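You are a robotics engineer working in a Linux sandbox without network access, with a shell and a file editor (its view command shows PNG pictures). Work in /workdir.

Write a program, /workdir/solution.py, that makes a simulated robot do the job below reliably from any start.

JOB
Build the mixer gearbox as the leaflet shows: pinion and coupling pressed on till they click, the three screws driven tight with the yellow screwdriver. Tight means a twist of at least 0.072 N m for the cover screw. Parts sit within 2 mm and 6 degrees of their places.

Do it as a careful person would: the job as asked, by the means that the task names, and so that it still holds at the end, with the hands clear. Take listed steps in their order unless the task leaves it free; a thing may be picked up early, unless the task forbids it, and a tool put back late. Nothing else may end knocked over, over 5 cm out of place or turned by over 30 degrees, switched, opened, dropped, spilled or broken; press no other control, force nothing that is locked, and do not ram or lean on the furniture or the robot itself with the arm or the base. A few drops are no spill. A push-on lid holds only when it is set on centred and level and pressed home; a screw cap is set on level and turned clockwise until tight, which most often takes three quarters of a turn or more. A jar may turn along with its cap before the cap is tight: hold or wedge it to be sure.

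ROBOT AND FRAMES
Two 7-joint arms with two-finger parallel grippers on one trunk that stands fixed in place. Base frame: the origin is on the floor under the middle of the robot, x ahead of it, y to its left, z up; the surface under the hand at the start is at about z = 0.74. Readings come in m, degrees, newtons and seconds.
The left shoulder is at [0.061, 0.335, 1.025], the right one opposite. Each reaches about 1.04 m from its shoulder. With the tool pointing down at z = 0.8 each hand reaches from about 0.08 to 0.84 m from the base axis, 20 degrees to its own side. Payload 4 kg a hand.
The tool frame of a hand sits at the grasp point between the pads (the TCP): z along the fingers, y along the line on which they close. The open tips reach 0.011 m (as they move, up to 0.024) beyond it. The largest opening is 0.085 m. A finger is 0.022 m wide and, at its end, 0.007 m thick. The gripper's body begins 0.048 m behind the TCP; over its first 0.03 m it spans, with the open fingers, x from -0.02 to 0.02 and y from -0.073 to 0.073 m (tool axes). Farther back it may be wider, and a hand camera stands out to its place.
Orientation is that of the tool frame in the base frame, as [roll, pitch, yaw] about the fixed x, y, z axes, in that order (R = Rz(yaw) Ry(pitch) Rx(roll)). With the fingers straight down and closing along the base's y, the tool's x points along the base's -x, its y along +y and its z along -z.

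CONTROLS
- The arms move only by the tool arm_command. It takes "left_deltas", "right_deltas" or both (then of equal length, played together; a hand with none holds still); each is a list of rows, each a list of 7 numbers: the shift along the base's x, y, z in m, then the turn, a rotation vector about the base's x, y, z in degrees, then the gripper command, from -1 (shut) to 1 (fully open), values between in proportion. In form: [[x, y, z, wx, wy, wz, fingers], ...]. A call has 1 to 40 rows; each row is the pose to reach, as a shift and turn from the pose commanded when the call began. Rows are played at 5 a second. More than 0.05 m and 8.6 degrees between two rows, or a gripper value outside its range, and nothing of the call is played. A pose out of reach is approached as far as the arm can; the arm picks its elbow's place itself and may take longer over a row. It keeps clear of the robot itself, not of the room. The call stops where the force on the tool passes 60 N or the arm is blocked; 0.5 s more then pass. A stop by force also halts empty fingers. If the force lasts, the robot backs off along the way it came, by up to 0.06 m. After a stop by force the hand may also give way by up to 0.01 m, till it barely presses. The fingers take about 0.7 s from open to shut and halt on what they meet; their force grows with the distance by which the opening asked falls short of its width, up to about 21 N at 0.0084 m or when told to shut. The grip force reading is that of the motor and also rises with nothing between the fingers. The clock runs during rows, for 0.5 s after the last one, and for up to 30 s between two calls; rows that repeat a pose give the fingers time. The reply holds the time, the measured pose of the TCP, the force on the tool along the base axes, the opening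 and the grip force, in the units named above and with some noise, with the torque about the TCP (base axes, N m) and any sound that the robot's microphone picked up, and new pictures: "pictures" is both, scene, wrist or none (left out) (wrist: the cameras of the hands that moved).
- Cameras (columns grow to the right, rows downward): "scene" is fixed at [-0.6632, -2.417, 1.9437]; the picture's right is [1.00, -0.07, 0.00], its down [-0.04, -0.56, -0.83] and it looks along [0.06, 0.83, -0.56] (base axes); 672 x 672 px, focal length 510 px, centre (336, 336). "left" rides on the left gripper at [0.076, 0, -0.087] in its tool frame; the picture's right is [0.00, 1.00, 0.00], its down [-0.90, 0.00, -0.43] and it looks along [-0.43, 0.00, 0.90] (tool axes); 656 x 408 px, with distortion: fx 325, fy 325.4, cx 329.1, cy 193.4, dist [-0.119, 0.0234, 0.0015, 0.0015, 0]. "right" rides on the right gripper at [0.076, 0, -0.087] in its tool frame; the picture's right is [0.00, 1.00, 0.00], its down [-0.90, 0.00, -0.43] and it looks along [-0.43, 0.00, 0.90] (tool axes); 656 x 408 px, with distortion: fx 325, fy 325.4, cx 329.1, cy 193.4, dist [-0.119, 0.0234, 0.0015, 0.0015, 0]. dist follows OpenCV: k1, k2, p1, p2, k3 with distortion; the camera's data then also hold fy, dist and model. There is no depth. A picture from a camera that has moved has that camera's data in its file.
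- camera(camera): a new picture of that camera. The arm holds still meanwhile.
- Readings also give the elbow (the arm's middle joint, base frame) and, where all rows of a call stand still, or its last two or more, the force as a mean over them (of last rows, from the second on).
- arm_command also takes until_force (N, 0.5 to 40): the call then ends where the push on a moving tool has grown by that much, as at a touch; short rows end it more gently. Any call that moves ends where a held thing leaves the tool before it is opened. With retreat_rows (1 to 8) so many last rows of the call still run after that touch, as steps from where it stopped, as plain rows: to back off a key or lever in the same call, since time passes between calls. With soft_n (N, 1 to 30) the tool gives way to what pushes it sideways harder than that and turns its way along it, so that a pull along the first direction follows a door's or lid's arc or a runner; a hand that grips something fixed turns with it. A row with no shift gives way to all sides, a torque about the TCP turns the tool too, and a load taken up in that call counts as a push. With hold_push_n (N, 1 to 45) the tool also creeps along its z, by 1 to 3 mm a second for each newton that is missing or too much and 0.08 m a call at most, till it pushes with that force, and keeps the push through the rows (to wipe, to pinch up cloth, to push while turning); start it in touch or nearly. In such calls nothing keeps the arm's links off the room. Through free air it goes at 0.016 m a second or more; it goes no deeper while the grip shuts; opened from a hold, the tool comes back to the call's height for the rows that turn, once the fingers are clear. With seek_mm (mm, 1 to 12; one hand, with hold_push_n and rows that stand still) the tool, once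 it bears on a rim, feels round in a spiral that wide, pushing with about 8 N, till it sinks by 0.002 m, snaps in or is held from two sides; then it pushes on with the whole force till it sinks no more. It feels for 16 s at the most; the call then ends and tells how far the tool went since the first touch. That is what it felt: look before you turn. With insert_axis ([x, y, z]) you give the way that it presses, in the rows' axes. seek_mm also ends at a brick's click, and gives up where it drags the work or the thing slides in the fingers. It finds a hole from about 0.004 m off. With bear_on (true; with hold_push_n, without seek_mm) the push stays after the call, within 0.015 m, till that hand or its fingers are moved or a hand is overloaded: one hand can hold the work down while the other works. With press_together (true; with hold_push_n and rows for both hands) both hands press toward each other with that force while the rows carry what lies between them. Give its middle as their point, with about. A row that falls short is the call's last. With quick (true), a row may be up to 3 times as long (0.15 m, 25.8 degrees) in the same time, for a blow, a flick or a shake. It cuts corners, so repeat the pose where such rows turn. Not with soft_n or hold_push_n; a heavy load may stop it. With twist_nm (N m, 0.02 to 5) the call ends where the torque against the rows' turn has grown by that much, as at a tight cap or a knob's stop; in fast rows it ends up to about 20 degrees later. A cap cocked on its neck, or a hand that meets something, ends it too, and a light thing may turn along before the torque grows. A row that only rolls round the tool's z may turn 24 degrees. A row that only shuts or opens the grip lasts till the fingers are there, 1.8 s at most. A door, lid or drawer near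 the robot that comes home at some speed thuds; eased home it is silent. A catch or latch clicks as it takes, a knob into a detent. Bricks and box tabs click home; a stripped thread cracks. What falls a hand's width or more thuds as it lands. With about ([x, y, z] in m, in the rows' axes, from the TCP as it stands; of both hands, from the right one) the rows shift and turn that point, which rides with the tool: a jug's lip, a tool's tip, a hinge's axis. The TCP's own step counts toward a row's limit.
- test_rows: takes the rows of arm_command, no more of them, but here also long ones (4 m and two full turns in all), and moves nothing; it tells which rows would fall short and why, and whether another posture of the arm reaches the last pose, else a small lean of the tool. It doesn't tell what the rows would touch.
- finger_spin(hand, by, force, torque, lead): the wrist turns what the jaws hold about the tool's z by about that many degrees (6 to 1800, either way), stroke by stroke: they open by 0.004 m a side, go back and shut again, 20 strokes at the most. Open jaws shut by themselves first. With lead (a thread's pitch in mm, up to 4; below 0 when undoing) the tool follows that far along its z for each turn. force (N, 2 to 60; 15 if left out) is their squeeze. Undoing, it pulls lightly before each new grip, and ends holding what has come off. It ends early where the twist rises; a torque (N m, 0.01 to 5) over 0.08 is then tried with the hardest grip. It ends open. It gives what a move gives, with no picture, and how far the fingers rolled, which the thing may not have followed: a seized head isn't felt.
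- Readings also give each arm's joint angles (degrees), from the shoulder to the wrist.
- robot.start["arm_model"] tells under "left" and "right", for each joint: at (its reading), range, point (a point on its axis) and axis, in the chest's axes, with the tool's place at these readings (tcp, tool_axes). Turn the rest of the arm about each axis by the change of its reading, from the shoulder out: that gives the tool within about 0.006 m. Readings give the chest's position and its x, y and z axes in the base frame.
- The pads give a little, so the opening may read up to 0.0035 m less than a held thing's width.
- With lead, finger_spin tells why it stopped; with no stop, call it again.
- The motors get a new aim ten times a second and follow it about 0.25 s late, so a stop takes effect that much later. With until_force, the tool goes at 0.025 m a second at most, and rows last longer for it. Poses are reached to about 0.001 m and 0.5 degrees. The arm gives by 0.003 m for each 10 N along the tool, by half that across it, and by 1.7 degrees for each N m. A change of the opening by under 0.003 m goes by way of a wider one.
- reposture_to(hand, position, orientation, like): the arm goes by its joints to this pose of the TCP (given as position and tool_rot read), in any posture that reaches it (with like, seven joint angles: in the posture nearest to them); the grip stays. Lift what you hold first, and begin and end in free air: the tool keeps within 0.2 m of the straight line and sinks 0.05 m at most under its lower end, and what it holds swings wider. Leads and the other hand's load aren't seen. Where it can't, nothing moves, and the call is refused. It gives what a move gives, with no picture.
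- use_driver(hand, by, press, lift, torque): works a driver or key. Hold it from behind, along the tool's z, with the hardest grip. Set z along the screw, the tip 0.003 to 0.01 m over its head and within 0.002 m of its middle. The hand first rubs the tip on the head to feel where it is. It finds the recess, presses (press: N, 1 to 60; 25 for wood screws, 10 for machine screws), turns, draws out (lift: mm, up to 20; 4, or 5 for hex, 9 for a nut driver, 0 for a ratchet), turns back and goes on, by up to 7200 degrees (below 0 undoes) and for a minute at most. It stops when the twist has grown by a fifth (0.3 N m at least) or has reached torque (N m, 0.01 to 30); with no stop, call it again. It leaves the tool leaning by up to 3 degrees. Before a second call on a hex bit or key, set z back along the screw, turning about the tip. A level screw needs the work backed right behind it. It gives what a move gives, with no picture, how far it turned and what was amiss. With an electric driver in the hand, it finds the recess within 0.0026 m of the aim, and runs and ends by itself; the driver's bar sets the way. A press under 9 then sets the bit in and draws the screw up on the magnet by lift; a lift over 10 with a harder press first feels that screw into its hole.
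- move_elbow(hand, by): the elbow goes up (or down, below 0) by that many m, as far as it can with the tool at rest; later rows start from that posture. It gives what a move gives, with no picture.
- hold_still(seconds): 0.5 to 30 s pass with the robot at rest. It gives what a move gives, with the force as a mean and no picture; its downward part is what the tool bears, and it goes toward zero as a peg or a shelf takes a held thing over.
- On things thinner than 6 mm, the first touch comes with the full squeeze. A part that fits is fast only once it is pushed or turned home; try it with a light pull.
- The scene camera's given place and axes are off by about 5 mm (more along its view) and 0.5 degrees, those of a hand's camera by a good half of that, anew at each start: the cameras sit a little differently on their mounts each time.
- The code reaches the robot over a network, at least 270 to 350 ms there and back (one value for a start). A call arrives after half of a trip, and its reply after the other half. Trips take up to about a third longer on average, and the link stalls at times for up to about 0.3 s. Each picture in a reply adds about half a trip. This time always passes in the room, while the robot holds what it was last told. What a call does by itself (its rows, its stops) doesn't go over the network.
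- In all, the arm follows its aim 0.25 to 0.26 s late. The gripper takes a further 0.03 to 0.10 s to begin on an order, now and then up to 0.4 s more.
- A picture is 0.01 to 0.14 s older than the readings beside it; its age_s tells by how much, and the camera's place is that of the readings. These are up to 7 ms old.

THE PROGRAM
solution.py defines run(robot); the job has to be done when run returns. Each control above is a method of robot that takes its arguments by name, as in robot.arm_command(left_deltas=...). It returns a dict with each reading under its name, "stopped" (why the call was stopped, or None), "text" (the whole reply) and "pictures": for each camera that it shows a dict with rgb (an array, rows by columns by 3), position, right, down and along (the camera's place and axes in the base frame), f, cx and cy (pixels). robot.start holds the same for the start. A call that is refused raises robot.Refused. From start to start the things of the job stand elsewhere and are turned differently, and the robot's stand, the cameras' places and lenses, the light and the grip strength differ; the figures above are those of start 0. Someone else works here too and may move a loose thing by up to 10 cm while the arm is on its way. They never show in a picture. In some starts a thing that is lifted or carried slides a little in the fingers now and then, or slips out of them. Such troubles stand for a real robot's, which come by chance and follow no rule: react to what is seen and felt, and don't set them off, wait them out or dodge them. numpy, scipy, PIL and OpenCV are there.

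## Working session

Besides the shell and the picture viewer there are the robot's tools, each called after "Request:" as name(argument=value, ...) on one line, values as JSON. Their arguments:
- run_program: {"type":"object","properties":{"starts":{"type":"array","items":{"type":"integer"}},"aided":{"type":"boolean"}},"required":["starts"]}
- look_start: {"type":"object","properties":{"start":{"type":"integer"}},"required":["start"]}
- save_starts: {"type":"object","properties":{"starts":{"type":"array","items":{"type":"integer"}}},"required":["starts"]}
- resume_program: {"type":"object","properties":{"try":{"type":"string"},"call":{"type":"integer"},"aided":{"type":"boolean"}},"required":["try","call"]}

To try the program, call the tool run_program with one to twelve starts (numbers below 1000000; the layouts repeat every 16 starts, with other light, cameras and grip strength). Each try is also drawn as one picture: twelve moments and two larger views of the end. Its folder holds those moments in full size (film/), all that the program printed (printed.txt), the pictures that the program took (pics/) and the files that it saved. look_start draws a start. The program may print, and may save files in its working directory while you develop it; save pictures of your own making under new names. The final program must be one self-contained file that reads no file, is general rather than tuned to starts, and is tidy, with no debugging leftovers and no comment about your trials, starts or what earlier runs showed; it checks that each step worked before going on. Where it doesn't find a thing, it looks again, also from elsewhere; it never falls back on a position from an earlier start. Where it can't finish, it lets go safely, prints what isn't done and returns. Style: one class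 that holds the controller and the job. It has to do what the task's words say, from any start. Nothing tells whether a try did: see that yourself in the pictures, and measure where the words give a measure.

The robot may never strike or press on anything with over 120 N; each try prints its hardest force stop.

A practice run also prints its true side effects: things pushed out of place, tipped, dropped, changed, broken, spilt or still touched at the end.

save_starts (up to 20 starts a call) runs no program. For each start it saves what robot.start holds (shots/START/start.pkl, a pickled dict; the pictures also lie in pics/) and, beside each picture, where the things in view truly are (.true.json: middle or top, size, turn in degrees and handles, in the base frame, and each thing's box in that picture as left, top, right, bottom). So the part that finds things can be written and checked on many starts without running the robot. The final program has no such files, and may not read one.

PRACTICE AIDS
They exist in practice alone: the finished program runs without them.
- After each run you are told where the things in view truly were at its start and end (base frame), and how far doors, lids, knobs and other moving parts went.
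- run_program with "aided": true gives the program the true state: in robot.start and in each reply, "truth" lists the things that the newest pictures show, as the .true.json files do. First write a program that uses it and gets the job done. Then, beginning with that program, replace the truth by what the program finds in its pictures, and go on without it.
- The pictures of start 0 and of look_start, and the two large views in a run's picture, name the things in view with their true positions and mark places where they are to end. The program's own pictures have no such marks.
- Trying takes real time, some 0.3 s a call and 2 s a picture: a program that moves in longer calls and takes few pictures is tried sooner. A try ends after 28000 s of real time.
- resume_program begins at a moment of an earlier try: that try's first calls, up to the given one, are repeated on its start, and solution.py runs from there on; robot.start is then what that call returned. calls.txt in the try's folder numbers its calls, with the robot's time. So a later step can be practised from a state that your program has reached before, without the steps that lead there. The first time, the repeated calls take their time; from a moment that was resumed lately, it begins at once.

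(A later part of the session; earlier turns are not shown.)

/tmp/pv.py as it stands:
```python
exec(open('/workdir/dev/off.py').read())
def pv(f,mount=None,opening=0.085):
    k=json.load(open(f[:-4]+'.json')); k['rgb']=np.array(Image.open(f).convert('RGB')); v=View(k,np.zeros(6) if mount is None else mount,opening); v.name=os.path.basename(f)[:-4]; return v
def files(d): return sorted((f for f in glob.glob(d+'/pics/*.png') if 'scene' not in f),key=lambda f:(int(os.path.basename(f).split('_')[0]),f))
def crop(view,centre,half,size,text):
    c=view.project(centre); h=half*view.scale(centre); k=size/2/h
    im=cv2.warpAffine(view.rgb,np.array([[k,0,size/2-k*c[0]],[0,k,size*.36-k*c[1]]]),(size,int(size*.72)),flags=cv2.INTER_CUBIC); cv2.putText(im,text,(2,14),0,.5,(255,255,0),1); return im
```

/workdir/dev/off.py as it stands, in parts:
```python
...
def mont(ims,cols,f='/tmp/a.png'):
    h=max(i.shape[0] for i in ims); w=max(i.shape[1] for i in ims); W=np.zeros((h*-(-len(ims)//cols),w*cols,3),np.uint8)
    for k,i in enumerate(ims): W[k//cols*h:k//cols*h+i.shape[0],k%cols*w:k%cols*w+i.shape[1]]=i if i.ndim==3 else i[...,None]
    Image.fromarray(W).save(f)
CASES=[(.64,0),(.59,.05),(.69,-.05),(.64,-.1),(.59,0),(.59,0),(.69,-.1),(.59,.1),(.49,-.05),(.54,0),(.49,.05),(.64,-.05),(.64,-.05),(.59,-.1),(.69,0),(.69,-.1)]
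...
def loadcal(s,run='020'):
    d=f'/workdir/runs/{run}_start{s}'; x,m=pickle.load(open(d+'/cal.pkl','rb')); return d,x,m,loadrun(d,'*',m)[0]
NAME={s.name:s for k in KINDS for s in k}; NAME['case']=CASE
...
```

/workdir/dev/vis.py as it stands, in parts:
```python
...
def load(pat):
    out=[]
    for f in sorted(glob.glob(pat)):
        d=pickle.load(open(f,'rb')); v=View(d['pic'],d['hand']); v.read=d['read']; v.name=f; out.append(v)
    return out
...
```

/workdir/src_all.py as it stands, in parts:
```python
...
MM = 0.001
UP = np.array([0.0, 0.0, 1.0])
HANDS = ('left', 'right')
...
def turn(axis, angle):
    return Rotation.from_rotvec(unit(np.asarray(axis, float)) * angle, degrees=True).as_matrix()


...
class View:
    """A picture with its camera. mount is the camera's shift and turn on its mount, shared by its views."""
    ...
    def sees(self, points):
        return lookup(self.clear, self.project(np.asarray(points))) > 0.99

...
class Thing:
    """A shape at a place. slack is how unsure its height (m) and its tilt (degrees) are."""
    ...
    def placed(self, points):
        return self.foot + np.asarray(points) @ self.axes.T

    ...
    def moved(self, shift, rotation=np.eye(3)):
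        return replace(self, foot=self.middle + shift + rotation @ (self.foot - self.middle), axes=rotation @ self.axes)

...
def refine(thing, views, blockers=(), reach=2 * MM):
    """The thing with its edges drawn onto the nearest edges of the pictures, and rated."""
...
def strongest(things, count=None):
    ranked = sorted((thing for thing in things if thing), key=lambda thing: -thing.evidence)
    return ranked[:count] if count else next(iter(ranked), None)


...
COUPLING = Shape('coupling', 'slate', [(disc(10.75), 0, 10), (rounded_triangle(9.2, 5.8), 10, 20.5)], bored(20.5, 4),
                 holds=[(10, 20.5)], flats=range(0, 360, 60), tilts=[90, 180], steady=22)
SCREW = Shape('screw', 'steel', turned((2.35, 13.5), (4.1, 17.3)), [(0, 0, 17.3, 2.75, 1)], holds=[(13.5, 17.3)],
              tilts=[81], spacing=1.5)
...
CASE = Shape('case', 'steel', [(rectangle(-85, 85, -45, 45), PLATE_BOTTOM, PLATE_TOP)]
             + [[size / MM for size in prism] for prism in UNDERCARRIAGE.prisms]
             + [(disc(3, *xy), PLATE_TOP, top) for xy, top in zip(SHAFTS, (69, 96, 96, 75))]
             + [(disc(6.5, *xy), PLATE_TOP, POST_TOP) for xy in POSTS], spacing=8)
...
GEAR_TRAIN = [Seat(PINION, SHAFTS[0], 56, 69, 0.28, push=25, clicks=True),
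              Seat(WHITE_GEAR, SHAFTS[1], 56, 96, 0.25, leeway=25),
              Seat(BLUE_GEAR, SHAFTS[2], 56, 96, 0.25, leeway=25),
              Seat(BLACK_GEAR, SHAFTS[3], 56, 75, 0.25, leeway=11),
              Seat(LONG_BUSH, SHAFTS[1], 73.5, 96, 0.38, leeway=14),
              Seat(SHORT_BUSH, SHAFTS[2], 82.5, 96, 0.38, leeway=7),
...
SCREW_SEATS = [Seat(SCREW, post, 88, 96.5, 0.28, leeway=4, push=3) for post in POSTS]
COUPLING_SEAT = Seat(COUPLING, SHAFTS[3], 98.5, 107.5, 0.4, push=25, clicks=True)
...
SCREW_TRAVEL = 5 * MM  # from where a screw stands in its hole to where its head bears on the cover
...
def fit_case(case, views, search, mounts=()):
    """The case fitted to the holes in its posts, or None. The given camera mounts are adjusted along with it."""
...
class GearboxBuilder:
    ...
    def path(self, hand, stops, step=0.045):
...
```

View /tmp/a.png

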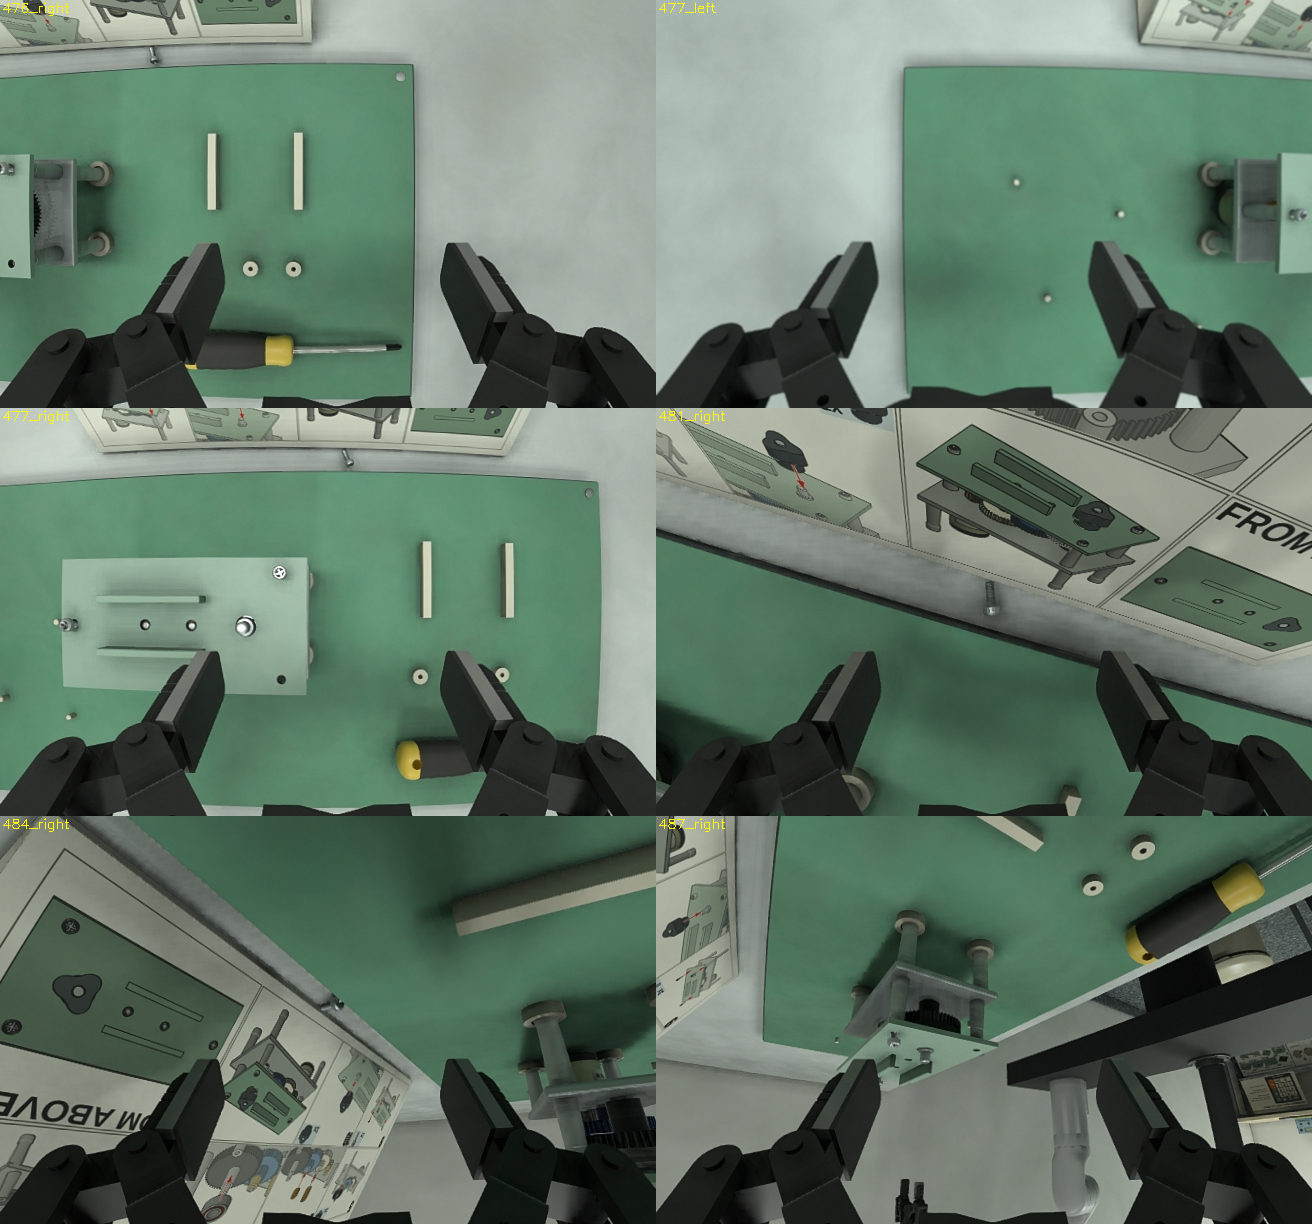

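```bash
cd /workdir; cat > /tmp/ver.py <<'E'
exec(open('/tmp/pv.py').read())
run=sys.argv[1]; ims=[]
for s in map(int,sys.argv[2:]):
    d=f'/workdir/runs/{run}_start{s}'; fs=files(d); m={h:np.zeros(6) for h in HANDS}; ld=lambda f:pv(f,m['left' if 'left' in f else 'right'])
    first=[ld(f) for f in fs[2:16]]; case=fit_case(Thing(CASE,np.array([*CASES[s%16],.754]),turn(UP,-90)),first,.025,list(m.values()))
    c=case.foot+[0,0,.1]; vs=[ld(f) for f in fs[-14:]]; ns=[v.name.split('_')[0] for v in vs]
    vs=[v for v,n in zip(vs,ns) if ns.count(n)==2][-4:]
    out=f'{s}'; g=lambda seat:Thing(seat.shape,case.placed(np.array([*seat.xy,seat.height])*MM),case.axes); cover=refine(replace(g(GEAR_TRAIN[-1]),slack=(2*MM,3)),vs)
    out+=' cover d%s tilt %.1f'%(((cover.middle-g(GEAR_TRAIN[-1]).middle)*1000).round(1),cover.tilt)
    for seat in SCREW_SEATS+[COUPLING_SEAT]:
        t=g(seat).moved(-UP*(SCREW_TRAVEL if seat.shape is SCREW else 0))
        f=strongest(refine(replace(t.moved(UP*z*MM,turn(UP,sp)),slack=(2*MM,.01)),vs,[cover]) for z in (0,2.5,5,8) for sp in (range(0,120,20) if seat.shape is COUPLING else [0]))
        out+=' | %s d%s m%.2f'%(seat.shape.name,((f.middle-t.middle)*1000).round(1),f.match)
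    print(out); ims+=[crop(v,c,.105,440,f'{s} {v.name}') for v in vs if v.sees(c)][:2]
mont(ims,4)
E
python /tmp/ver.py 034 1027 1028 1030 1031 1032 1035 1036 1037 1038; grep -c . runs/034_start1030/calls.txt; grep -v "arm_command$\|camera$" runs/034_start1030/calls.txt | tail -8 | cut -c1-200
```

```text
1027 cover d[-0.6  1.   0.4] tilt 0.0 | screw d[-0.3  0.4 -0.7] m0.45 | screw d[-0.2  0.9 -0.8] m0.45 | screw d[ 0.2  0.5 -1. ] m0.41 | coupling d[-1.1  0.3  8.1] m0.12
1028 cover d[-0.1  0.6  0.3] tilt 0.0 | screw d[-0.4 -0.1 -0.6] m0.41 | screw d[-0.3  0.6 -0.8] m0.43 | screw d[ 0.3 -0.  -0.8] m0.41 | coupling d[-0.6  1.  10.3] m0.12
1030 cover d[-0.   1.   0.5] tilt 0.2 | screw d[-0.1 -0.8  2. ] m0.51 | screw d[-0.5  0.2 -0.9] m0.40 | screw d[-0.   0.3 -0.6] m0.41 | coupling d[-1.   0.5  9.6] m0.11
1031 cover d[-0.8 -1.   0.6] tilt 0.1 | screw d[-0.2 -0.2  2.7] m0.36 | screw d[-0.7  0.1 -0.6] m0.46 | screw d[0.2 0.6 0.2] m0.42 | coupling d[-0.6  0.3  9.9] m0.12
1032 cover d[-0.8 -0.8  0. ] tilt 0.1 | screw d[-0.4  0.1  2.5] m0.39 | screw d[-0.8  0.5 -0.7] m0.42 | screw d[ 0.2  0.2 -0.7] m0.38 | coupling d[ 1.1  0.4 11. ] m0.12
1035 cover d[-0.7  0.1  0.6] tilt 0.0 | screw d[-0.8 -0.1 -0.9] m0.44 | screw d[-0.9  0.6  0.9] m0.44 | screw d[ 0.1 -0.1 -0.9] m0.40 | coupling d[0.8 2.4 7.5] m0.11
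1036 cover d[-1.3  0.3  0.3] tilt 0.2 | screw d[-0.8 -0.1 -0.8] m0.41 | screw d[-0.6  0.4 -0.7] m0.43 | screw d[ 0.2 -0.   0.5] m0.39 | coupling d[-1.   0.8 10.9] m0.12
1037 cover d[-0.5  0.5  0.4] tilt 0.3 | screw d[-0.2 -0.   3.2] m0.40 | screw d[-0.7  0.4 -1.2] m0.39 | screw d[-0.1  0.3 -0.8] m0.41 | coupling d[-0.2  3.  11.7] m0.12
1038 cover d[-0.9 -0.3  0.4] tilt 0.1 | screw d[-0.8 -0.1 -0.6] m0.40 | screw d[-0.5  0.3 -1. ] m0.42 | screw d[-0.   0.2 -0.9] m0.44 | coupling d[-1.4  0.6 10.6] m0.12
1071
667 1538.3 s move_elbow
739 1691.9 s move_elbow
806 1829.4 s reposture_to
859 1943.5 s move_elbow
916 2064.3 s move_elbow
965 2166.9 s move_elbow
1034 2309.4 s reposture_to
1042 2334.0 s reposture_to
```

View /tmp/a.png

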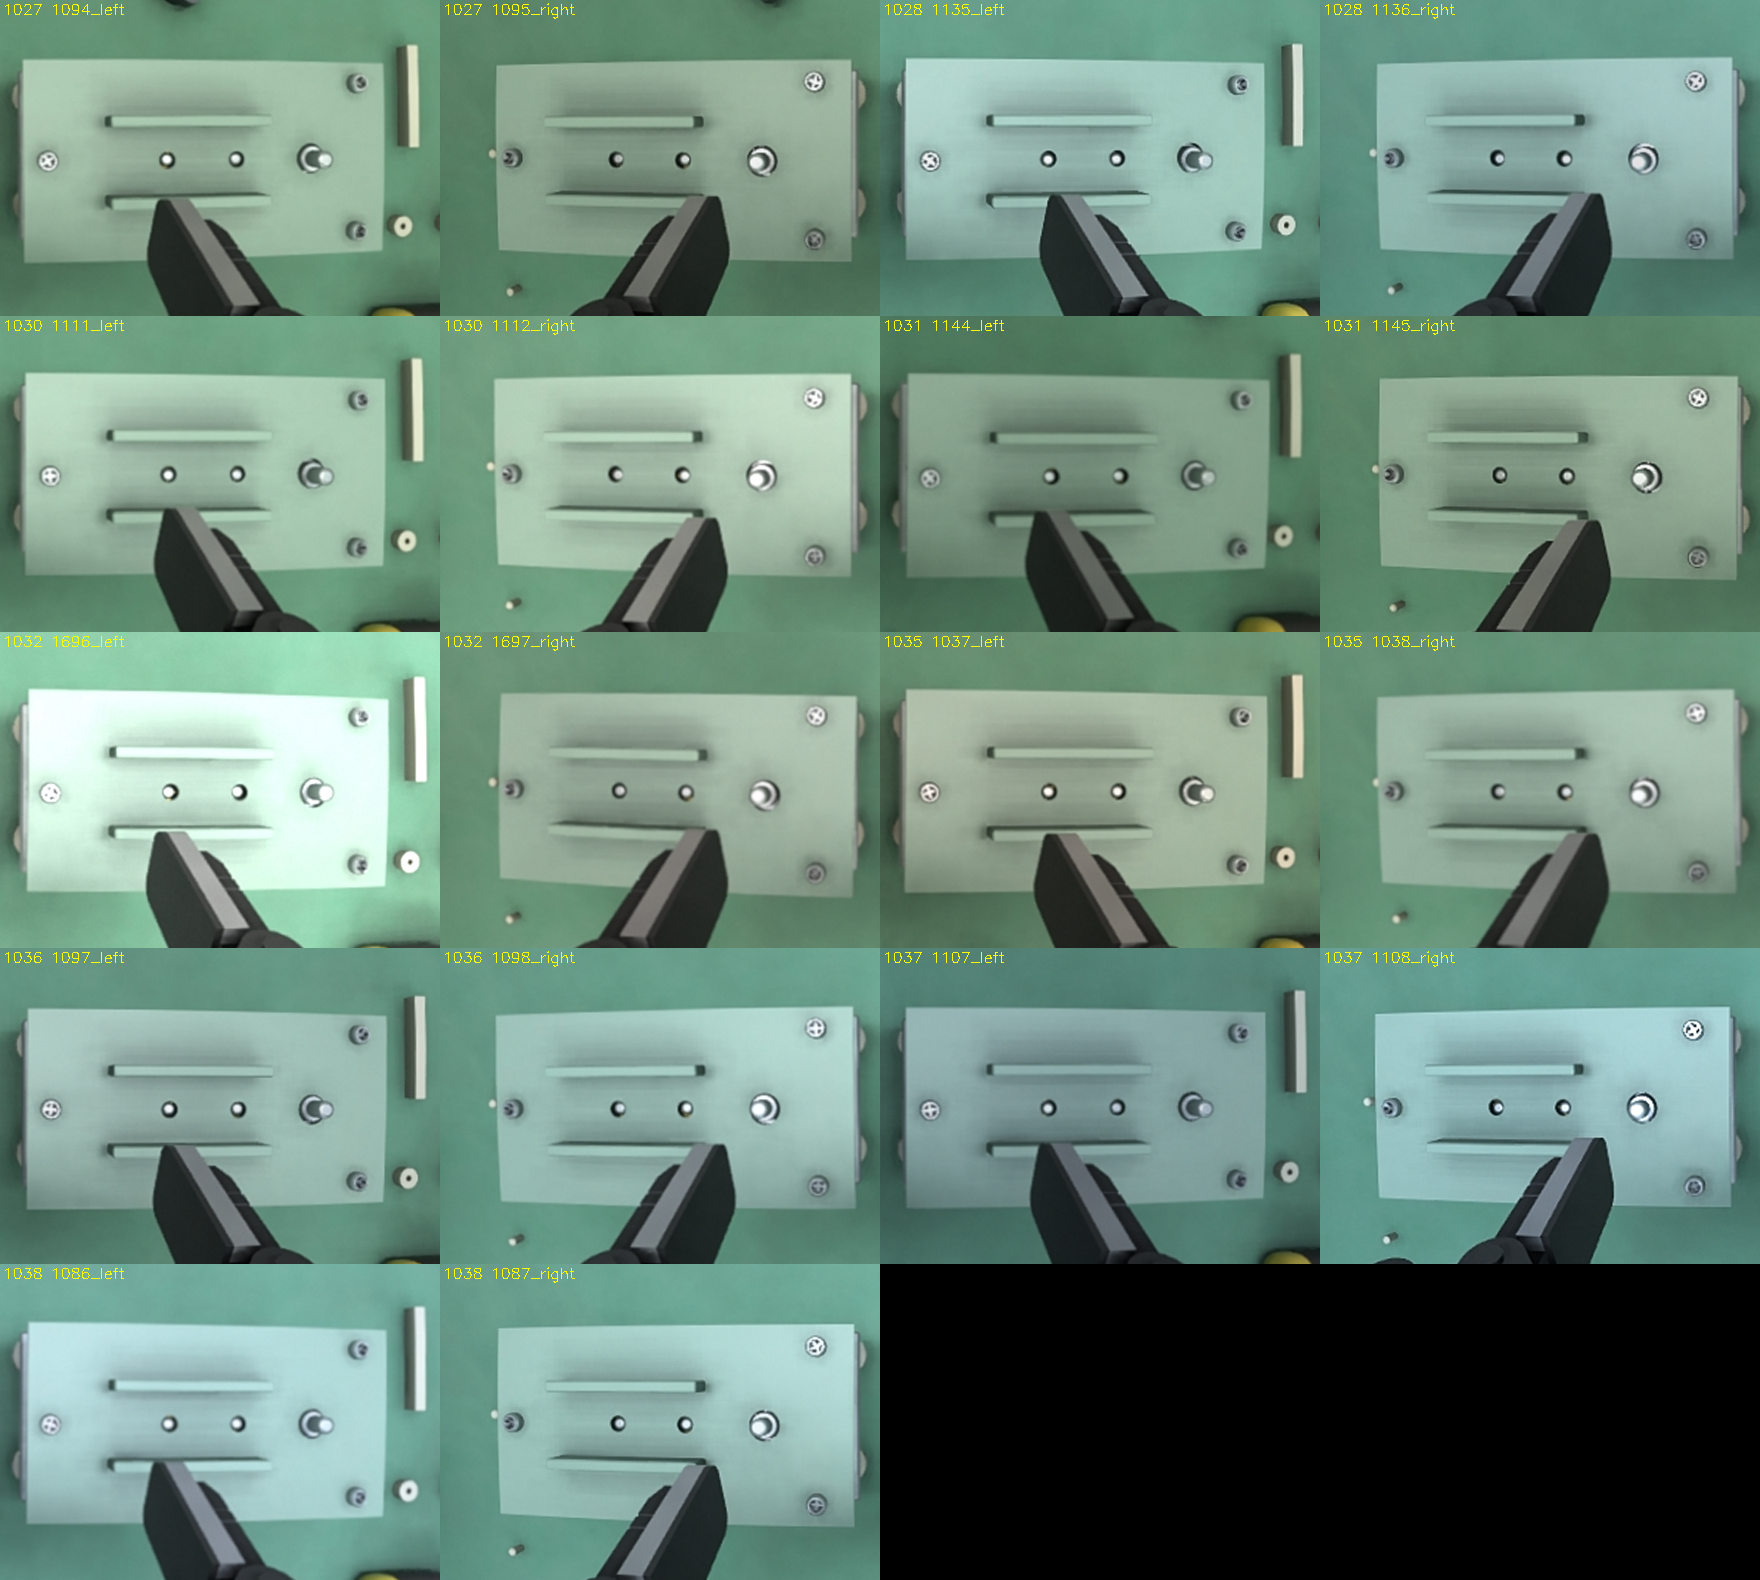

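```bash
cd /workdir; python - <<'E'
exec(open('/tmp/pv.py').read())
ims=[]
for s in (1024,1035,1030,1031,1038):
    d=f'/workdir/runs/034_start{s}'; k=json.load(open(d+'/pics/000_scene.json')); fs=sorted(glob.glob(d+'/film/*.png')); print([os.path.basename(f) for f in fs[-3:]],Image.open(fs[-1]).size)
    k['rgb']=np.array(Image.open(fs[-1]).convert('RGB')); v=View(k,np.zeros(6)); ims.append(crop(v,np.array([*CASES[s%16],.82])+[0,-.08,0],.2,520,str(s)))
for s in (1030,1031,1038):
    ims.append(np.array(Image.open(f'/workdir/runs/034_start{s}/film.png').convert('RGB').crop((640,600,1280,1000)).resize((520,325))))
mont(ims,3)
E
```

```text
['09_956s.png', '10_1064s.png', '11_1184s.png'] (640, 400)
['09_1499s.png', '10_1847s.png', '11_2211s.png'] (640, 400)
['09_1643s.png', '10_2027s.png', '11_2404s.png'] (640, 400)
['09_1600s.png', '10_1971s.png', '11_2378s.png'] (640, 400)
['09_1620s.png', '10_1995s.png', '11_2393s.png'] (640, 400)
```

View /tmp/a.png

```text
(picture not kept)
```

```bash
cd /workdir; cat src/f_plan.py
```

```text
# ---------------------------------------------------------------- planning grips

UPSIDE_DOWN = 115  # the tilt from which a thing cannot be stood up in one go


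def filled(corners, spacing):
    """Points all through a box with these eight corners: two quadrangles, one above the other."""
    box = corners.reshape(2, 4, 3)[:, [0, 1, 3, 2]].reshape(2, 2, 2, 3)
    for axis in range(3):
        count = int(np.linalg.norm(np.diff(box, axis=axis), axis=-1).max() / spacing) + 2
        box = np.linspace(box.take(0, axis), box.take(1, axis), count, axis=axis)
    return box.reshape(-1, 3)


@lru_cache(maxsize=None)
def hand_points(opening_mm):
    """Points all through the hand, in tool axes."""
    mountings = [((59, 100), (-15, 15), (-130, -69)), ((-56, -33), (-19, 19), (-118, -82)),
                 ((-52, 83), (-53, 53), (-175, -127)), ((-52, 52), (-52, 52), (-370, -150))]
    points = [filled(box, 3 * MM) for box in finger_boxes(opening_mm * MM)]
    points += [filled(np.array([(x, y, z) for x in xs for y, z in rectangle(*ys, *zs)]) * MM, 7 * MM) for xs, ys, zs in mountings]
    points += [np.insert(disc(radius), 2, z, axis=1) * MM for radius in (39, 32, 25, 18) for z in np.arange(-150, -77, 6)]
    return np.vstack(points)


@lru_cache(maxsize=None)
def hand_underside(lean, opening_mm):
    """The lowest points of the hand, from the TCP, at heading 0."""
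    points = hand_points(opening_mm) @ tool_axes(0, lean).T
    points = points[np.argsort(points[:, 2])]
    size = np.where(np.linalg.norm(points, axis=1, keepdims=True) < 0.04, 1.5 * MM, 5 * MM)
    return points[np.unique((np.round(points[:, :2] / size) * size) @ [1, 1e4], return_index=True)[1]]


def spread(points, positions, headings):
    """Points that are given for heading 0, at each of these positions and headings."""
    return positions[:, None] + points @ np.stack([level(headings), level(headings + 90), UP + 0 * positions], 1)


class Relief:
    """The heights of all that is on the bench, grown by several margins, for keeping the hand clear of it."""
    MARGINS = (1, 2, 4, 8)

    def __init__(self, bench, things, clutter):
        self.bench, self.things, self.clutter = bench, things, clutter
        self.grid = level_grid(bench.board.foot, 0, (0.4, 0.6), MM)
        behind = bench.past_leaflet(self.grid)
        leaflet = bench.board.foot[2] + np.minimum(behind * np.tan(np.radians(62)), 0.28)
        heights = np.where(behind > 0, leaflet, 0)
        heights[self.cells(clutter)] = bench.top + 0.0105
        heights = np.maximum(heights, skyline(things, self.grid))
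        self.taken = heights > 0
        ground = bench.ground(self.grid) + 1.3 * MM
        self.layers = [cv2.dilate(np.maximum(ground, heights + min(margin, 3) * MM).astype(np.float32),
                                  cv2.getStructuringElement(cv2.MORPH_ELLIPSE, (2 * margin + 1,) * 2)) for margin in self.MARGINS]

    def cells(self, points):
        return tuple(np.clip(((points[..., i] - self.grid[0, 0, i]) / MM + 0.5).astype(int), 0, self.grid.shape[i] - 1)
                     for i in (0, 1))

    def room(self, positions, headings, lean, opening):
        """How many of the margins the hand keeps at each of these places, coming from above."""
        points = spread(hand_underside(round(lean), round(opening / MM)), positions, headings)
        near = points[..., 2] < self.layers[-1][self.cells(points)]
        owners, points = np.nonzero(near)[0], points[near]
        return sum(np.bincount(owners, points[:, 2] < layer[self.cells(points)], len(headings)) == 0 for layer in self.layers)

    @cached_property
    def below(self):
        """The relief without the case's plate and all that is on it."""
        things = [replace(thing, shape=UNDERCARRIAGE) if thing.shape is CASE else thing for thing in self.things]
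        low = [thing for thing in things if thing.middle[2] < self.bench.top + PLATE_BOTTOM * MM]
        return Relief(self.bench, low, self.clutter)

    def room_below(self, positions, headings, lean, opening):
        """The same for a hand that comes in along its fingers and may reach under the plate."""
        outside = positions - SLANT * HOVER * tool_axes(headings, lean)[..., 2]
        room = np.minimum(self.below.room(positions, headings, lean, opening), self.room(outside, headings, lean, opening))
        points = hand_points(round(opening / MM))
        points = spread(points[points[:, 2] > -0.18] @ tool_axes(0, lean).T, positions[room > 0], headings[room > 0])
        high = points[..., 2] > self.bench.top + (PLATE_BOTTOM - 4) * MM
        room[room > 0] *= ~(high & (points[..., 2] < self.layers[2][self.cells(points)])).any(1)
        return room

    def free_spots(self, radius, count):
        """Places on the board with most room round them."""
        free = self.bench.on_board(self.grid) & ~self.taken
        space = np.minimum(cv2.distanceTransform(free.astype(np.uint8), cv2.DIST_L2, 5) * MM, radius + 0.04)
        score = space - 0.05 * np.linalg.norm(self.grid[..., :2] - (0.47, 0), axis=-1)
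        spots = []
        for _ in range(count):
            best = np.unravel_index(score.argmax(), score.shape)
            if space[best] > radius + 0.01:
                spots.append(np.array([*self.grid[best][:2], self.bench.top]))
            score[np.linalg.norm(self.grid - self.grid[best], axis=-1) < 0.09] = -1
        return spots


@dataclass
class Grip:
    """A way to hold a thing: held is the thing in tool axes, foot its place, pitch its tilt about the jaws' line
    and skew the extra gap that each finger needs where the thing lies askew between them. For a slanting grip the
    hand comes along its fingers instead of from above."""
    held: Thing
    foot: np.ndarray
    width: float
    headings: np.ndarray
    lean: float
    pitch: float
    cost: float
    skew: float = 0
    slanting: bool = False


@dataclass
class Reach:
    """A pose of a hand, with the posture and the opening that go with it."""
    hand: str
    pose: np.ndarray
    posture: tuple
    opening: float
    cost: float
    slanting: bool = False

    def backed(self, by):
        """The pose drawn back along the way by which the hand comes."""
        return self.pose + [*by * (-SLANT * tool_axes(*self.pose[3:])[:, 2] if self.slanting else UP), 0, 0]


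@dataclass
class Plan:
    """How a thing is taken and put down. goal is where it then is; a tool that is taken up for use has none."""
    grip: Grip
    take: Reach
    put: Reach
    goal: Thing


def by_cost(choices):
    return sorted(choices, key=lambda grip: grip.cost)


def handle_grips(driver):
    """Grips on the screwdriver's handle, slanting so that the hand camera sees the bit and the arm reaches far.
    Some come from a little to one side and turn it as the jaws close."""
    for aside, along, above in product((0, -6, 6, -12, 12), (166, 160, 152), (6, 7.5, 9, 11)):
        point = driver.placed([0, 0, along * MM])
        foot, lying = point + turn(UP, aside) @ (driver.foot - point), turn(UP, aside) @ driver.axes
        heading, lean = bearing(driver.axis) + aside, driver.tilt - 30
        axes = tool_axes(heading, lean)
        held = Thing(DRIVER, (foot - point - above * MM * UP) @ axes, axes.T @ lying)
        cost = abs(aside) + (166 - along) / 4 + above / 3
        yield Grip(held, foot, 0.033, np.array([heading]), lean, driver.tilt, cost, abs(aside) * MM / 2)


def grips(thing, leans=None):
    """The ways to grip the thing as it stands or lies, the most promising first."""
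    shape, found = thing.shape, []
    if shape.flats and thing.tilt < 20:
        choices = [np.array([bearing(thing.axes @ level(flat)) - 90]) for flat in shape.flats]
    elif thing.tilt < 1:
        choices = [np.arange(0.0, 360, 10)]
    else:
        choices = [np.array([bearing(thing.axis) + half]) for half in (0, 180)]
    for headings in choices:
        out, across = level(headings[0]), level(headings[0] + 90)
        squared = thing.moved(0, turn(out, np.degrees(np.arcsin(thing.axis @ across))))
        pitch = np.degrees(np.arctan2(squared.axis @ out, squared.axis[2]))
        fitting = [lean for lean in leans or range(-30, 66 if thing.tilt > 20 else 31, 5)
                   if (-96 if leans else -35) < lean - pitch < 96 or pitch < -UPSIDE_DOWN and lean < -15]
        for rank, (low, high) in enumerate(shape.holds):
            extent = shape.corners[np.isclose(shape.corners[:, 2], high)] @ (across @ squared.axes)
            width, tip = np.ptp(extent), finger_tip(np.ptp(extent))
            base_radius = np.hypot(*shape.corners[shape.corners[:, 2] <= low + 1e-6, :2].T).max()
            ledge = shape is not COUPLING and base_radius > width / 2 + 1.5 * MM
            band = squared.placed(np.outer(np.linspace(low, high, 12), UP)) + across * (extent.max() + extent.min()) / 2
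            pad = np.array([(x, 0, z) for x in (-0.011, 0.011) for z in (tip, tip - 0.038)])
            for lean, side, depth in product(fitting, (0, -4, 4, -7.5, 7.5), (-2, 0, 1, 2, 3, 4, 5, 6.5, 8)):
                axes = tool_axes(headings[0], lean)
                position = band.mean(0) - axes @ [side * MM, 0, tip - depth * MM]
                on_pad = (band - position) @ axes
                contact = ramp(np.minimum(0.011 - abs(on_pad[:, 0]), tip - on_pad[:, 2]), 0, 2.5 * MM).mean()
                fouling = ledge and squared.local(position + pad @ axes.T)[:, 2].min() < low + 1.2 * MM
                if fouling or contact * (high - low) < 2.5 * MM:
                    continue
                cost = (4 * max(0, 1 - contact * max(1, (high - low) / 0.009)) + (abs(lean) + abs(lean - pitch)) / 25
                        + abs(side) / 10 + abs(depth - 4.9) / 20 + rank)
                held = Thing(shape, (squared.foot - position) @ axes, axes.T @ squared.axes)
                found.append(Grip(held, squared.foot, width, headings, lean, pitch, cost))
    return by_cost(found)


def lying_grips(thing, leans):
    """Grips from all sides on a lying thing, with the fingertips close to the ground."""
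    corners = thing.placed(thing.shape.corners) - thing.middle
    for aside, lean, side, above in product(range(0, 360, 15), leans, (0, -4, 4, -8, 8), (1.6, 2.4, 3.5)):
        heading = bearing(thing.axis) + aside
        axes = tool_axes(heading, lean)
        extent = corners @ axes[:, 1]
        width = min(np.ptp(extent), 2 * thing.shape.radius) if aside % 90 else np.ptp(extent)
        depth = (corners[:, 2].min() + (above + side * axes[2, 0] + 11 * abs(axes[2, 0])) * MM) / axes[2, 2]
        position = thing.middle + axes @ [-side * MM, (extent.max() + extent.min()) / 2, depth - finger_tip(width)]
        held = Thing(thing.shape, (thing.foot - position) @ axes, axes.T @ thing.axes)
        if depth > 0.3 * MM:
            cost = abs(above - 2.2) + abs(side) / 5 + abs(lean) / 15 + 4 * (aside % 90 > 0)
            yield Grip(held, thing.foot, width, np.array([heading]), lean, 0, cost, (np.ptp(extent) - width) / 2)


def leaning_grips(thing, leans):
    """Grips on a leaning thing that leave its tilt as it is; some come from a little to one side and turn it."""
    for aside in (0, -15, 15):
        for grip in grips(thing.moved(0, turn(UP, aside)), leans):
            yield replace(grip, pitch=0, cost=grip.cost + 3 + abs(aside) / 5, skew=abs(aside) * MM / 6)


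def shifting_grips(thing, leans=(0, -10, 10, -20, 20)):
    """Grips on a fallen thing, for moving it as it lies to where there is more room."""
    kind = lying_grips if abs(thing.tilt - 90) < 30 else leaning_grips
    return by_cost(kind(thing, leans)) if thing.tilt > 10 else []


def slanting_grips(thing):
    """Grips for drawing a thing out from beside or under the case, or from far away."""
    leans = range(25, 66, 10)
    return by_cost(replace(grip, slanting=True) for grip in grips(thing, leans) + shifting_grips(thing, leans))


def shaft_grips(driver):
    """Grips from above all along the screwdriver, for moving it to where its handle can be taken."""
    stations = ((140, 32, 8), (115, 26, 7), (86, 6, 4), (180, 32, 8), (60, 6, 3), (35, 6, 3))  # place, width, depth in mm
    for (rank, (along, width, depth)), lean, half in product(enumerate(stations), (0, -15, 15), (0, 180)):
        heading = bearing(driver.axis) + half
        axes = tool_axes(heading, lean)
        position = driver.placed([0, 0, along * MM]) - axes[:, 2] * (finger_tip(width * MM) - depth * MM)
        held = Thing(DRIVER, (driver.foot - position) @ axes, axes.T @ driver.axes)
        yield Grip(held, driver.foot, width * MM, np.array([heading]), lean, 0, 2 * rank + abs(lean) / 15)


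def overhead(hand, pose, ceiling, held=None):
    """The pose, raised if need be until the hand and what it holds are above the ceiling.
    Where that would overstretch the arm, the hand leans a little towards the shoulder."""
    lean = pose[..., 4].flat[0]
    lowest = hand_underside(round(lean), 0)[:, 2].min()
    if held:
        lowest = min(lowest, (held.placed(held.shape.corners) @ tool_axes(0, lean)[2]).min())
    high = raised(pose, np.maximum(0, ceiling - lowest - pose[..., 2]))
    before, after = (np.linalg.norm(wrist_of(end) - shoulder(hand), axis=-1) for end in (pose, high))
    excess = np.clip(after - np.maximum(before, STRETCHED), 0, 0.03)
    high[..., 4] -= np.degrees(excess / WRIST_TO_TCP) * dot(level(pose[..., 3]), unit(pose[..., :3] - shoulder(hand)))
    return high


class Planner:
    """Chooses hand, grip and poses for taking a thing from where it lies to one of some goals.

    postures tells for each hand that may be used what each of its postures costs."""
    CROWDING = np.array([np.inf, 3, 1.5, 0.5, 0])
    TAKING = {7 * MM: 0, 4.5 * MM: 0.5, 3 * MM: 1.5}
    PUTTING = {6 * MM: 0, 3 * MM: 0.3}

    def __init__(self, relief, ceiling, poses, postures):
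        self.relief, self.ceiling, self.poses, self.postures, self.strains = relief, ceiling, poses, postures, {}

    def strain(self, hand, positions, headings, lean, held):
        """What these poses cost the arm in each of the postures."""
        poses, other = hand_pose(hand, positions, headings, lean), HANDS[hand == 'left']
        apart = np.linalg.norm((np.stack([positions, wrist_of(poses)]) - PARKED[other])[..., :2], axis=-1).min(0)
        effort = abs(poses[:, 3] - self.poses[hand][3]) / 400 + np.linalg.norm(positions - self.poses[hand][:3], axis=1)
        ends, costs = np.stack([poses, overhead(hand, poses, self.ceiling, held)]), []
        for posture, extra in self.postures[hand].items():
            slack = ease(hand, ends, posture).min(0)
            costs.append(np.where((slack > 0) & (apart > 0.27), 2 * ramp(slack, 20, 0) + effort + extra, np.inf))
        return np.array(costs)

    def reaches(self, grip, foot, headings, lean, gaps, limits, slanting=False):
        """For each hand, the best way within its limit to hold the thing with its foot at this place."""
        positions = foot - tool_axes(headings, lean) @ grip.held.foot
        key = (*np.round(foot, 2), headings[0], len(headings), lean, grip.width)
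        if key not in self.strains:
            self.strains[key] = {hand: self.strain(hand, positions, headings, lean, grip.held) for hand in self.postures}
        strains = self.strains[key]
        tried = np.any([strains[hand].min(0) < limit for hand, limit in limits.items()], axis=0)
        crowding = np.full((len(gaps), len(headings)), np.inf)
        if tried.any():
            room_for = self.relief.room_below if slanting else self.relief.room
            closed = grip.width if grip.width > 0.01 else 0  # nothing but a screw may be between the fingers that take it
            room = room_for(positions[tried], headings[tried], lean, closed)
            tried[tried], room = room > 0, room[room > 0]
            for row, (gap, extra) in zip(crowding, gaps.items()):
                opened = room_for(positions[tried], headings[tried], lean, grip.width + 2 * gap)
                row[tried] = self.CROWDING[np.minimum(room, opened)] + extra
        best = {}
        for hand, limit in limits.items():
            costs = strains[hand].min(0) + crowding.min(0)
            i = costs.argmin()
            if costs[i] < limit:
                posture, gap = list(self.postures[hand])[strains[hand][:, i].argmin()], list(gaps)[crowding[:, i].argmin()]
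                pose = hand_pose(hand, positions[i], headings[i], lean)
                best[hand] = Reach(hand, pose, posture, grip.width + 2 * gap, costs[i], slanting)
        return best

    def puts(self, grip, goal, loosely, limits):
        """The ways to bring the gripped thing to the goal. Loosely, it may be set down with some tilt left, and a thing
        that lay upside down is turned over as far as the hand can."""
        lean, foot, shape = grip.lean - grip.pitch, goal.foot, goal.shape
        spare = lean - np.clip(lean, -30, 65) if loosely else 0
        if abs(spare) > shape.steady and grip.pitch > -UPSIDE_DOWN:
            return {}
        if loosely:
            foot = foot - UP * (shape.corners @ (tool_axes(0, lean - spare) @ grip.held.axes)[2]).min()
        headings = np.arange(0.0, 360, 10)
        if shape in (COVER, DRIVER):
            long_way = [1, 0, 0] if shape is COVER else UP
            headings = np.array([bearing(goal.axes @ long_way) - bearing(tool_axes(0, lean) @ grip.held.axes @ long_way)])
        extra = abs(spare) / 6
        limits = {hand: limit - extra for hand, limit in limits.items()}
        found = self.reaches(grip, foot, headings, lean - spare, self.PUTTING, limits)
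        return {hand: replace(reach, cost=reach.cost + extra) for hand, reach in found.items()}

    def resting_places(self, shape, axes):
        return [Thing(shape, spot, axes) for spot in self.relief.free_spots(shape.radius, 5)]

    def takes(self, grip, limit):
        gaps = {gap + grip.skew: cost for gap, cost in self.TAKING.items()}
        return self.reaches(grip, grip.foot, grip.headings, grip.lean, gaps, dict.fromkeys(self.postures, limit), grip.slanting)

    def borrow(self, tool, home):
        """A plan for taking a tool and laying it down at its home, or failing that where it lies now."""
        plans = []
        for grip, back in zip(handle_grips(tool), handle_grips(home)):
            for hand, take in self.takes(grip, 30).items():
                put = self.takes(back, 30).get(hand)
                plans.append((not put, grip.cost + take.cost, Plan(grip, take, put or take, None)))
        return min(plans, key=lambda entry: entry[:2])[2] if plans else None

    def handy_places(self, home):
        """The two free places nearest to a tool's home from which it can be taken up for use."""
        places = (home.moved(shift) for shift in sorted(level_shifts(0.04, 0.02), key=np.linalg.norm))
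        free = (place for place in places if not self.relief.taken[self.relief.cells(place.placed(place.shape.points))].any())
        return list(islice((place for place in free if self.relief.bench.bears(place) and self.borrow(place, place)), 2))

    def plan(self, choices, goals, loosely=False):
        best, limit = None, 30
        for grip in choices:
            if grip.cost > limit:
                break
            takes = self.takes(grip, limit - grip.cost)
            for goal in goals if takes else ():
                limits = {hand: limit - grip.cost - take.cost for hand, take in takes.items()}
                for hand, put in self.puts(grip, goal, loosely, limits).items():
                    if grip.cost + takes[hand].cost + put.cost < limit:
                        best, limit = Plan(grip, takes[hand], put, goal), grip.cost + takes[hand].cost + put.cost - 0.2
        return best
```

```bash
cd /workdir; cat src/a_head.py
```

```text
"""Builds the mixer gearbox: finds the parts with the hand cameras, mounts them in the leaflet's order and
drives the cover screws with the yellow screwdriver.

Lengths are in m unless a name or comment says mm; angles are in degrees.
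A hand pose is [x, y, z, heading, lean]: the jaws close along a level line, the heading turns the hand about
the vertical (0: camera on the robot's side) and the lean swings the fingers towards the camera's side.
"""
from collections import Counter
from dataclasses import dataclass, replace
from functools import cached_property, lru_cache, partial
from itertools import islice, product
from statistics import median_low

import cv2
import numpy as np
from scipy.ndimage import maximum_filter
from scipy.optimize import least_squares, linear_sum_assignment
from scipy.spatial.transform import Rotation

MM = 0.001
UP = np.array([0.0, 0.0, 1.0])
HANDS = ('left', 'right')
SIDE = {'left': 1, 'right': -1}

# The robot.
UPPER_ARM, FOREARM, WRIST_TO_TCP = 0.4208, 0.3143, 0.3095
CAMERA_PLACE = np.array([0.076, 0.0, -0.087])
CAMERA_ALONG = np.array([-0.43, 0.0, 0.903])
FULLY_OPEN = 0.085
USUAL = (0, False)  # a posture: the elbow's outward swing, and whether the wrist is flipped
STRETCHED = UPPER_ARM + FOREARM - 0.02  # the distance from shoulder to wrist that is not to be passed without need
LOOKING_HEIGHT = 0.92
HOVER = 0.055  # how high over a thing the hand stops for a last look
SLANT = 1.3  # how much longer that way is when the hand comes in along its fingers
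SWING = 0.06  # extra height for a change of posture, during which the hand may sink
PARKED = {hand: np.array([0.4, 0.55 * SIDE[hand], 1.0]) for hand in HANDS}
MIDWAY = {hand: np.array([0.52, 0.27 * SIDE[hand], 0.97]) for hand in HANDS}
ARM_HIGH = (-20, 14, -20, 72)  # the first four joints' angles at which the hand can swing round freely


class Trouble(Exception):
    """A step did not work."""


class Missing(Trouble):
    """A thing is nowhere to be seen."""


class Crowded(Trouble):
    """There is no way to grip a thing where it lies."""


# ---------------------------------------------------------------- geometry and kinematics

def unit(v):
    return v / np.linalg.norm(v, axis=-1, keepdims=True)


def turn(axis, angle):
    return Rotation.from_rotvec(unit(np.asarray(axis, float)) * angle, degrees=True).as_matrix()


def dot(a, b):
    return (a * b).sum(-1)


def ramp(value, zero, one):
    return np.clip((value - zero) / (one - zero), 0, 1)


def level(angle):
    """The level unit vector of this bearing."""
    angle = np.radians(angle)
    return np.stack([np.cos(angle), np.sin(angle), 0 * angle], -1)


def bearing(v):
    return np.degrees(np.arctan2(v[..., 1], v[..., 0]))


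def wrap(angle):
    return (angle + 180) % 360 - 180


def tool_axes(heading, lean):
    out, swing = level(heading), level(lean)
    c, s = swing[..., :1], swing[..., 1:2]
    return np.stack([s * UP - c * out, level(heading + 90), -c * UP - s * out], -1)


def shoulder(hand):
    return np.array([0.06, 0.335 * SIDE[hand], 1.025])


def nearer_hand(point):
    return 'left' if point[1] > 0 else 'right'


def hand_pose(hand, position, heading, lean, flipped=False):
    """A pose whose heading is counted so that the wrist never has to pass the end of its range."""
    end = bearing(position - shoulder(hand)) - 180 * flipped
    heading = end + (heading - end) % 360
    return np.stack(np.broadcast_arrays(*np.moveaxis(position, -1, 0), heading, lean), -1)


def raised(pose, by):
    return pose + np.multiply.outer(by, [0, 0, 1, 0, 0])


def swung(pose, centre, angle):
    """The pose turned about the vertical through the centre."""
    return np.array([*centre + turn(UP, angle) @ (pose[:3] - centre), pose[3] + angle, pose[4]])


def wrist_of(pose):
    return pose[..., :3] - WRIST_TO_TCP * tool_axes(pose[..., 3], pose[..., 4])[..., 2]


def elbow_frame(hand, wrist):
    line = unit(wrist - shoulder(hand))
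    up = unit(UP - line * line[..., 2:])
    return line, up, SIDE[hand] * np.cross(up, line)


def joint_angles(hand, pose, swivel, flipped):
    """Joint angles and elbow for poses, with the elbow swung outward by swivel and the wrist flipped or not."""
    def angle(a, b, about):
        return np.degrees(np.arctan2(dot(np.cross(a, b), about), dot(a, b)))

    axes, wrist, side = tool_axes(pose[..., 3], pose[..., 4]), wrist_of(pose), SIDE[hand]
    span = np.linalg.norm(wrist - shoulder(hand), axis=-1, keepdims=True)
    along = np.minimum((UPPER_ARM ** 2 - FOREARM ** 2 + span ** 2) / (2 * span), UPPER_ARM - 1e-6)
    line, up, out = elbow_frame(hand, wrist)
    c, s, _ = level(swivel)
    elbow = shoulder(hand) + along * line + np.sqrt(UPPER_ARM ** 2 - along ** 2) * (c * up + s * out)
    upper, fore = unit(elbow - shoulder(hand)), unit(wrist - elbow)
    axis4, axis6 = unit(np.cross(upper, fore)), unit(np.cross(fore, axes[..., 2])) * (-1 if flipped else 1)
    return np.stack([-side * bearing(upper), np.degrees(np.arccos(upper[..., 2])),
                     side * angle(np.cross(UP, upper), axis4, upper), angle(upper, fore, axis4),
                     side * angle(axis4, axis6, fore), angle(fore, axes[..., 2], axis6),
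                     side * angle(axis6, -axes[..., 1], axes[..., 2])], -1), elbow


def hand_frame(hand, q):
    """The TCP and the tool's rotation at these joint angles."""
    side = SIDE[hand]
    upper = Rotation.from_euler('ZY', [-side * q[0], q[1]], degrees=True)
    fore = upper * Rotation.from_euler('ZY', [side * q[2], q[3]], degrees=True)
    tool = fore * Rotation.from_euler('ZYZ', [side * q[4], q[5], side * q[6] + 180], degrees=True)
    return shoulder(hand) + upper.apply(UPPER_ARM * UP) + fore.apply(FOREARM * UP) + tool.apply(WRIST_TO_TCP * UP), tool


def ease(hand, pose, posture=USUAL):
    """By about how many degrees the joints stay within their working ranges; below 0 the pose is out of reach."""
    (q, elbow), wrist = joint_angles(hand, pose, *posture), wrist_of(pose)
    return np.min([2 * (q[..., 1] - 11), q[..., 3] - 20, 2 * (138 - q[..., 3]), 165 - abs(q[..., 4]),
                   2 * (112 - abs(q[..., 5])), abs(q[..., 5]) - 10, 150 - abs(q[..., 6]), 300 * (elbow[..., 2] - 0.97),
                   500 * (wrist[..., 2] - 0.84), 300 * (np.hypot(wrist[..., 0], wrist[..., 1]) - 0.25)], axis=0)


def camera_at(pose):
    """Where the hand's camera is and which way it looks."""
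    axes = tool_axes(*pose[3:])
    return pose[:3] + axes @ CAMERA_PLACE, axes @ CAMERA_ALONG


def viewpoint(hand, target, distance, facing, lean, floor=LOOKING_HEIGHT):
    """The reachable pose nearest to the one from which the camera looks at the target from this distance."""
    radial = bearing(target - shoulder(hand))
    leans, shifts = (values.ravel() for values in np.meshgrid(lean + np.arange(-30, 11, 5), np.arange(-0.3, 0.2, 0.01)))
    positions = target - tool_axes(radial + facing + 0 * leans, leans) @ (distance * CAMERA_ALONG + CAMERA_PLACE)
    positions[:, 2] = np.maximum(positions[:, 2], floor)
    poses = hand_pose(hand, positions + np.outer(shifts, level(radial)), radial + facing, leans)
    slack = np.minimum(ease(hand, poses), ease(hand, raised(poses, np.maximum(LOOKING_HEIGHT - poses[:, 2], 0))))
    return poses[np.argmin(300 * abs(shifts) + abs(leans - lean) + 1000 * (slack < 3))]


def drawn_in(hand, pose, by):
    return pose + np.multiply.outer(by, [*level(bearing(shoulder(hand) - pose[:3])), 0, 0])


def halfway(hand, start, end):
    """The pose between two others, drawn in towards the shoulder if the way would else overstretch the arm."""
    middles = drawn_in(hand, (start + end) / 2, np.arange(0, 0.2, 0.02))
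    spans = np.linalg.norm(wrist_of(np.linspace(np.array([[start], [end]]), middles, 8)) - shoulder(hand), axis=-1)
    return middles[np.argmin(np.maximum(spans.max((0, 1)), STRETCHED))]


def finger_tip(opening):
    """How far the fingertips reach beyond the TCP."""
    link = 0.05715
    sine = np.sin(np.radians(-5.9)) + opening / (2 * link)
    return 0.011 + link * (np.sqrt(1 - sine ** 2) - np.cos(np.radians(39.9)))


def finger_boxes(opening):
    """The corners of boxes, in tool axes, that hold the two fingers with their links."""
    inner, tip = opening / 2 / MM, finger_tip(opening) / MM
    knuckle = -62 - 0.3 * opening / MM
    sections = [(11, [(inner, tip), (inner + 7.5, tip), (inner + 7.5, tip - 38), (inner, tip - 38)]),
                (11, [(inner + 7, tip - 5), (inner + 13.5, tip - 8), (inner + 13.5, tip - 38), (inner + 7, tip - 38)]),
                (14, [(inner + 2, tip - 38), (inner + 27, tip - 38), (inner + 33, tip - 46), (inner + 2, tip - 52)]),
                (8, [(inner + 20, tip - 42), (inner + 33, tip - 44), (64 + inner / 5, knuckle), (50, knuckle - 12)]),
                (20, [(inner + 2, tip - 43), (inner + 15, tip - 43), (24, -78), (5, -78)])]
    return [np.array([(x, side * y, z) for x in (-half, half) for y, z in corners]) * MM
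            for half, corners in sections for side in (-1, 1)]
```

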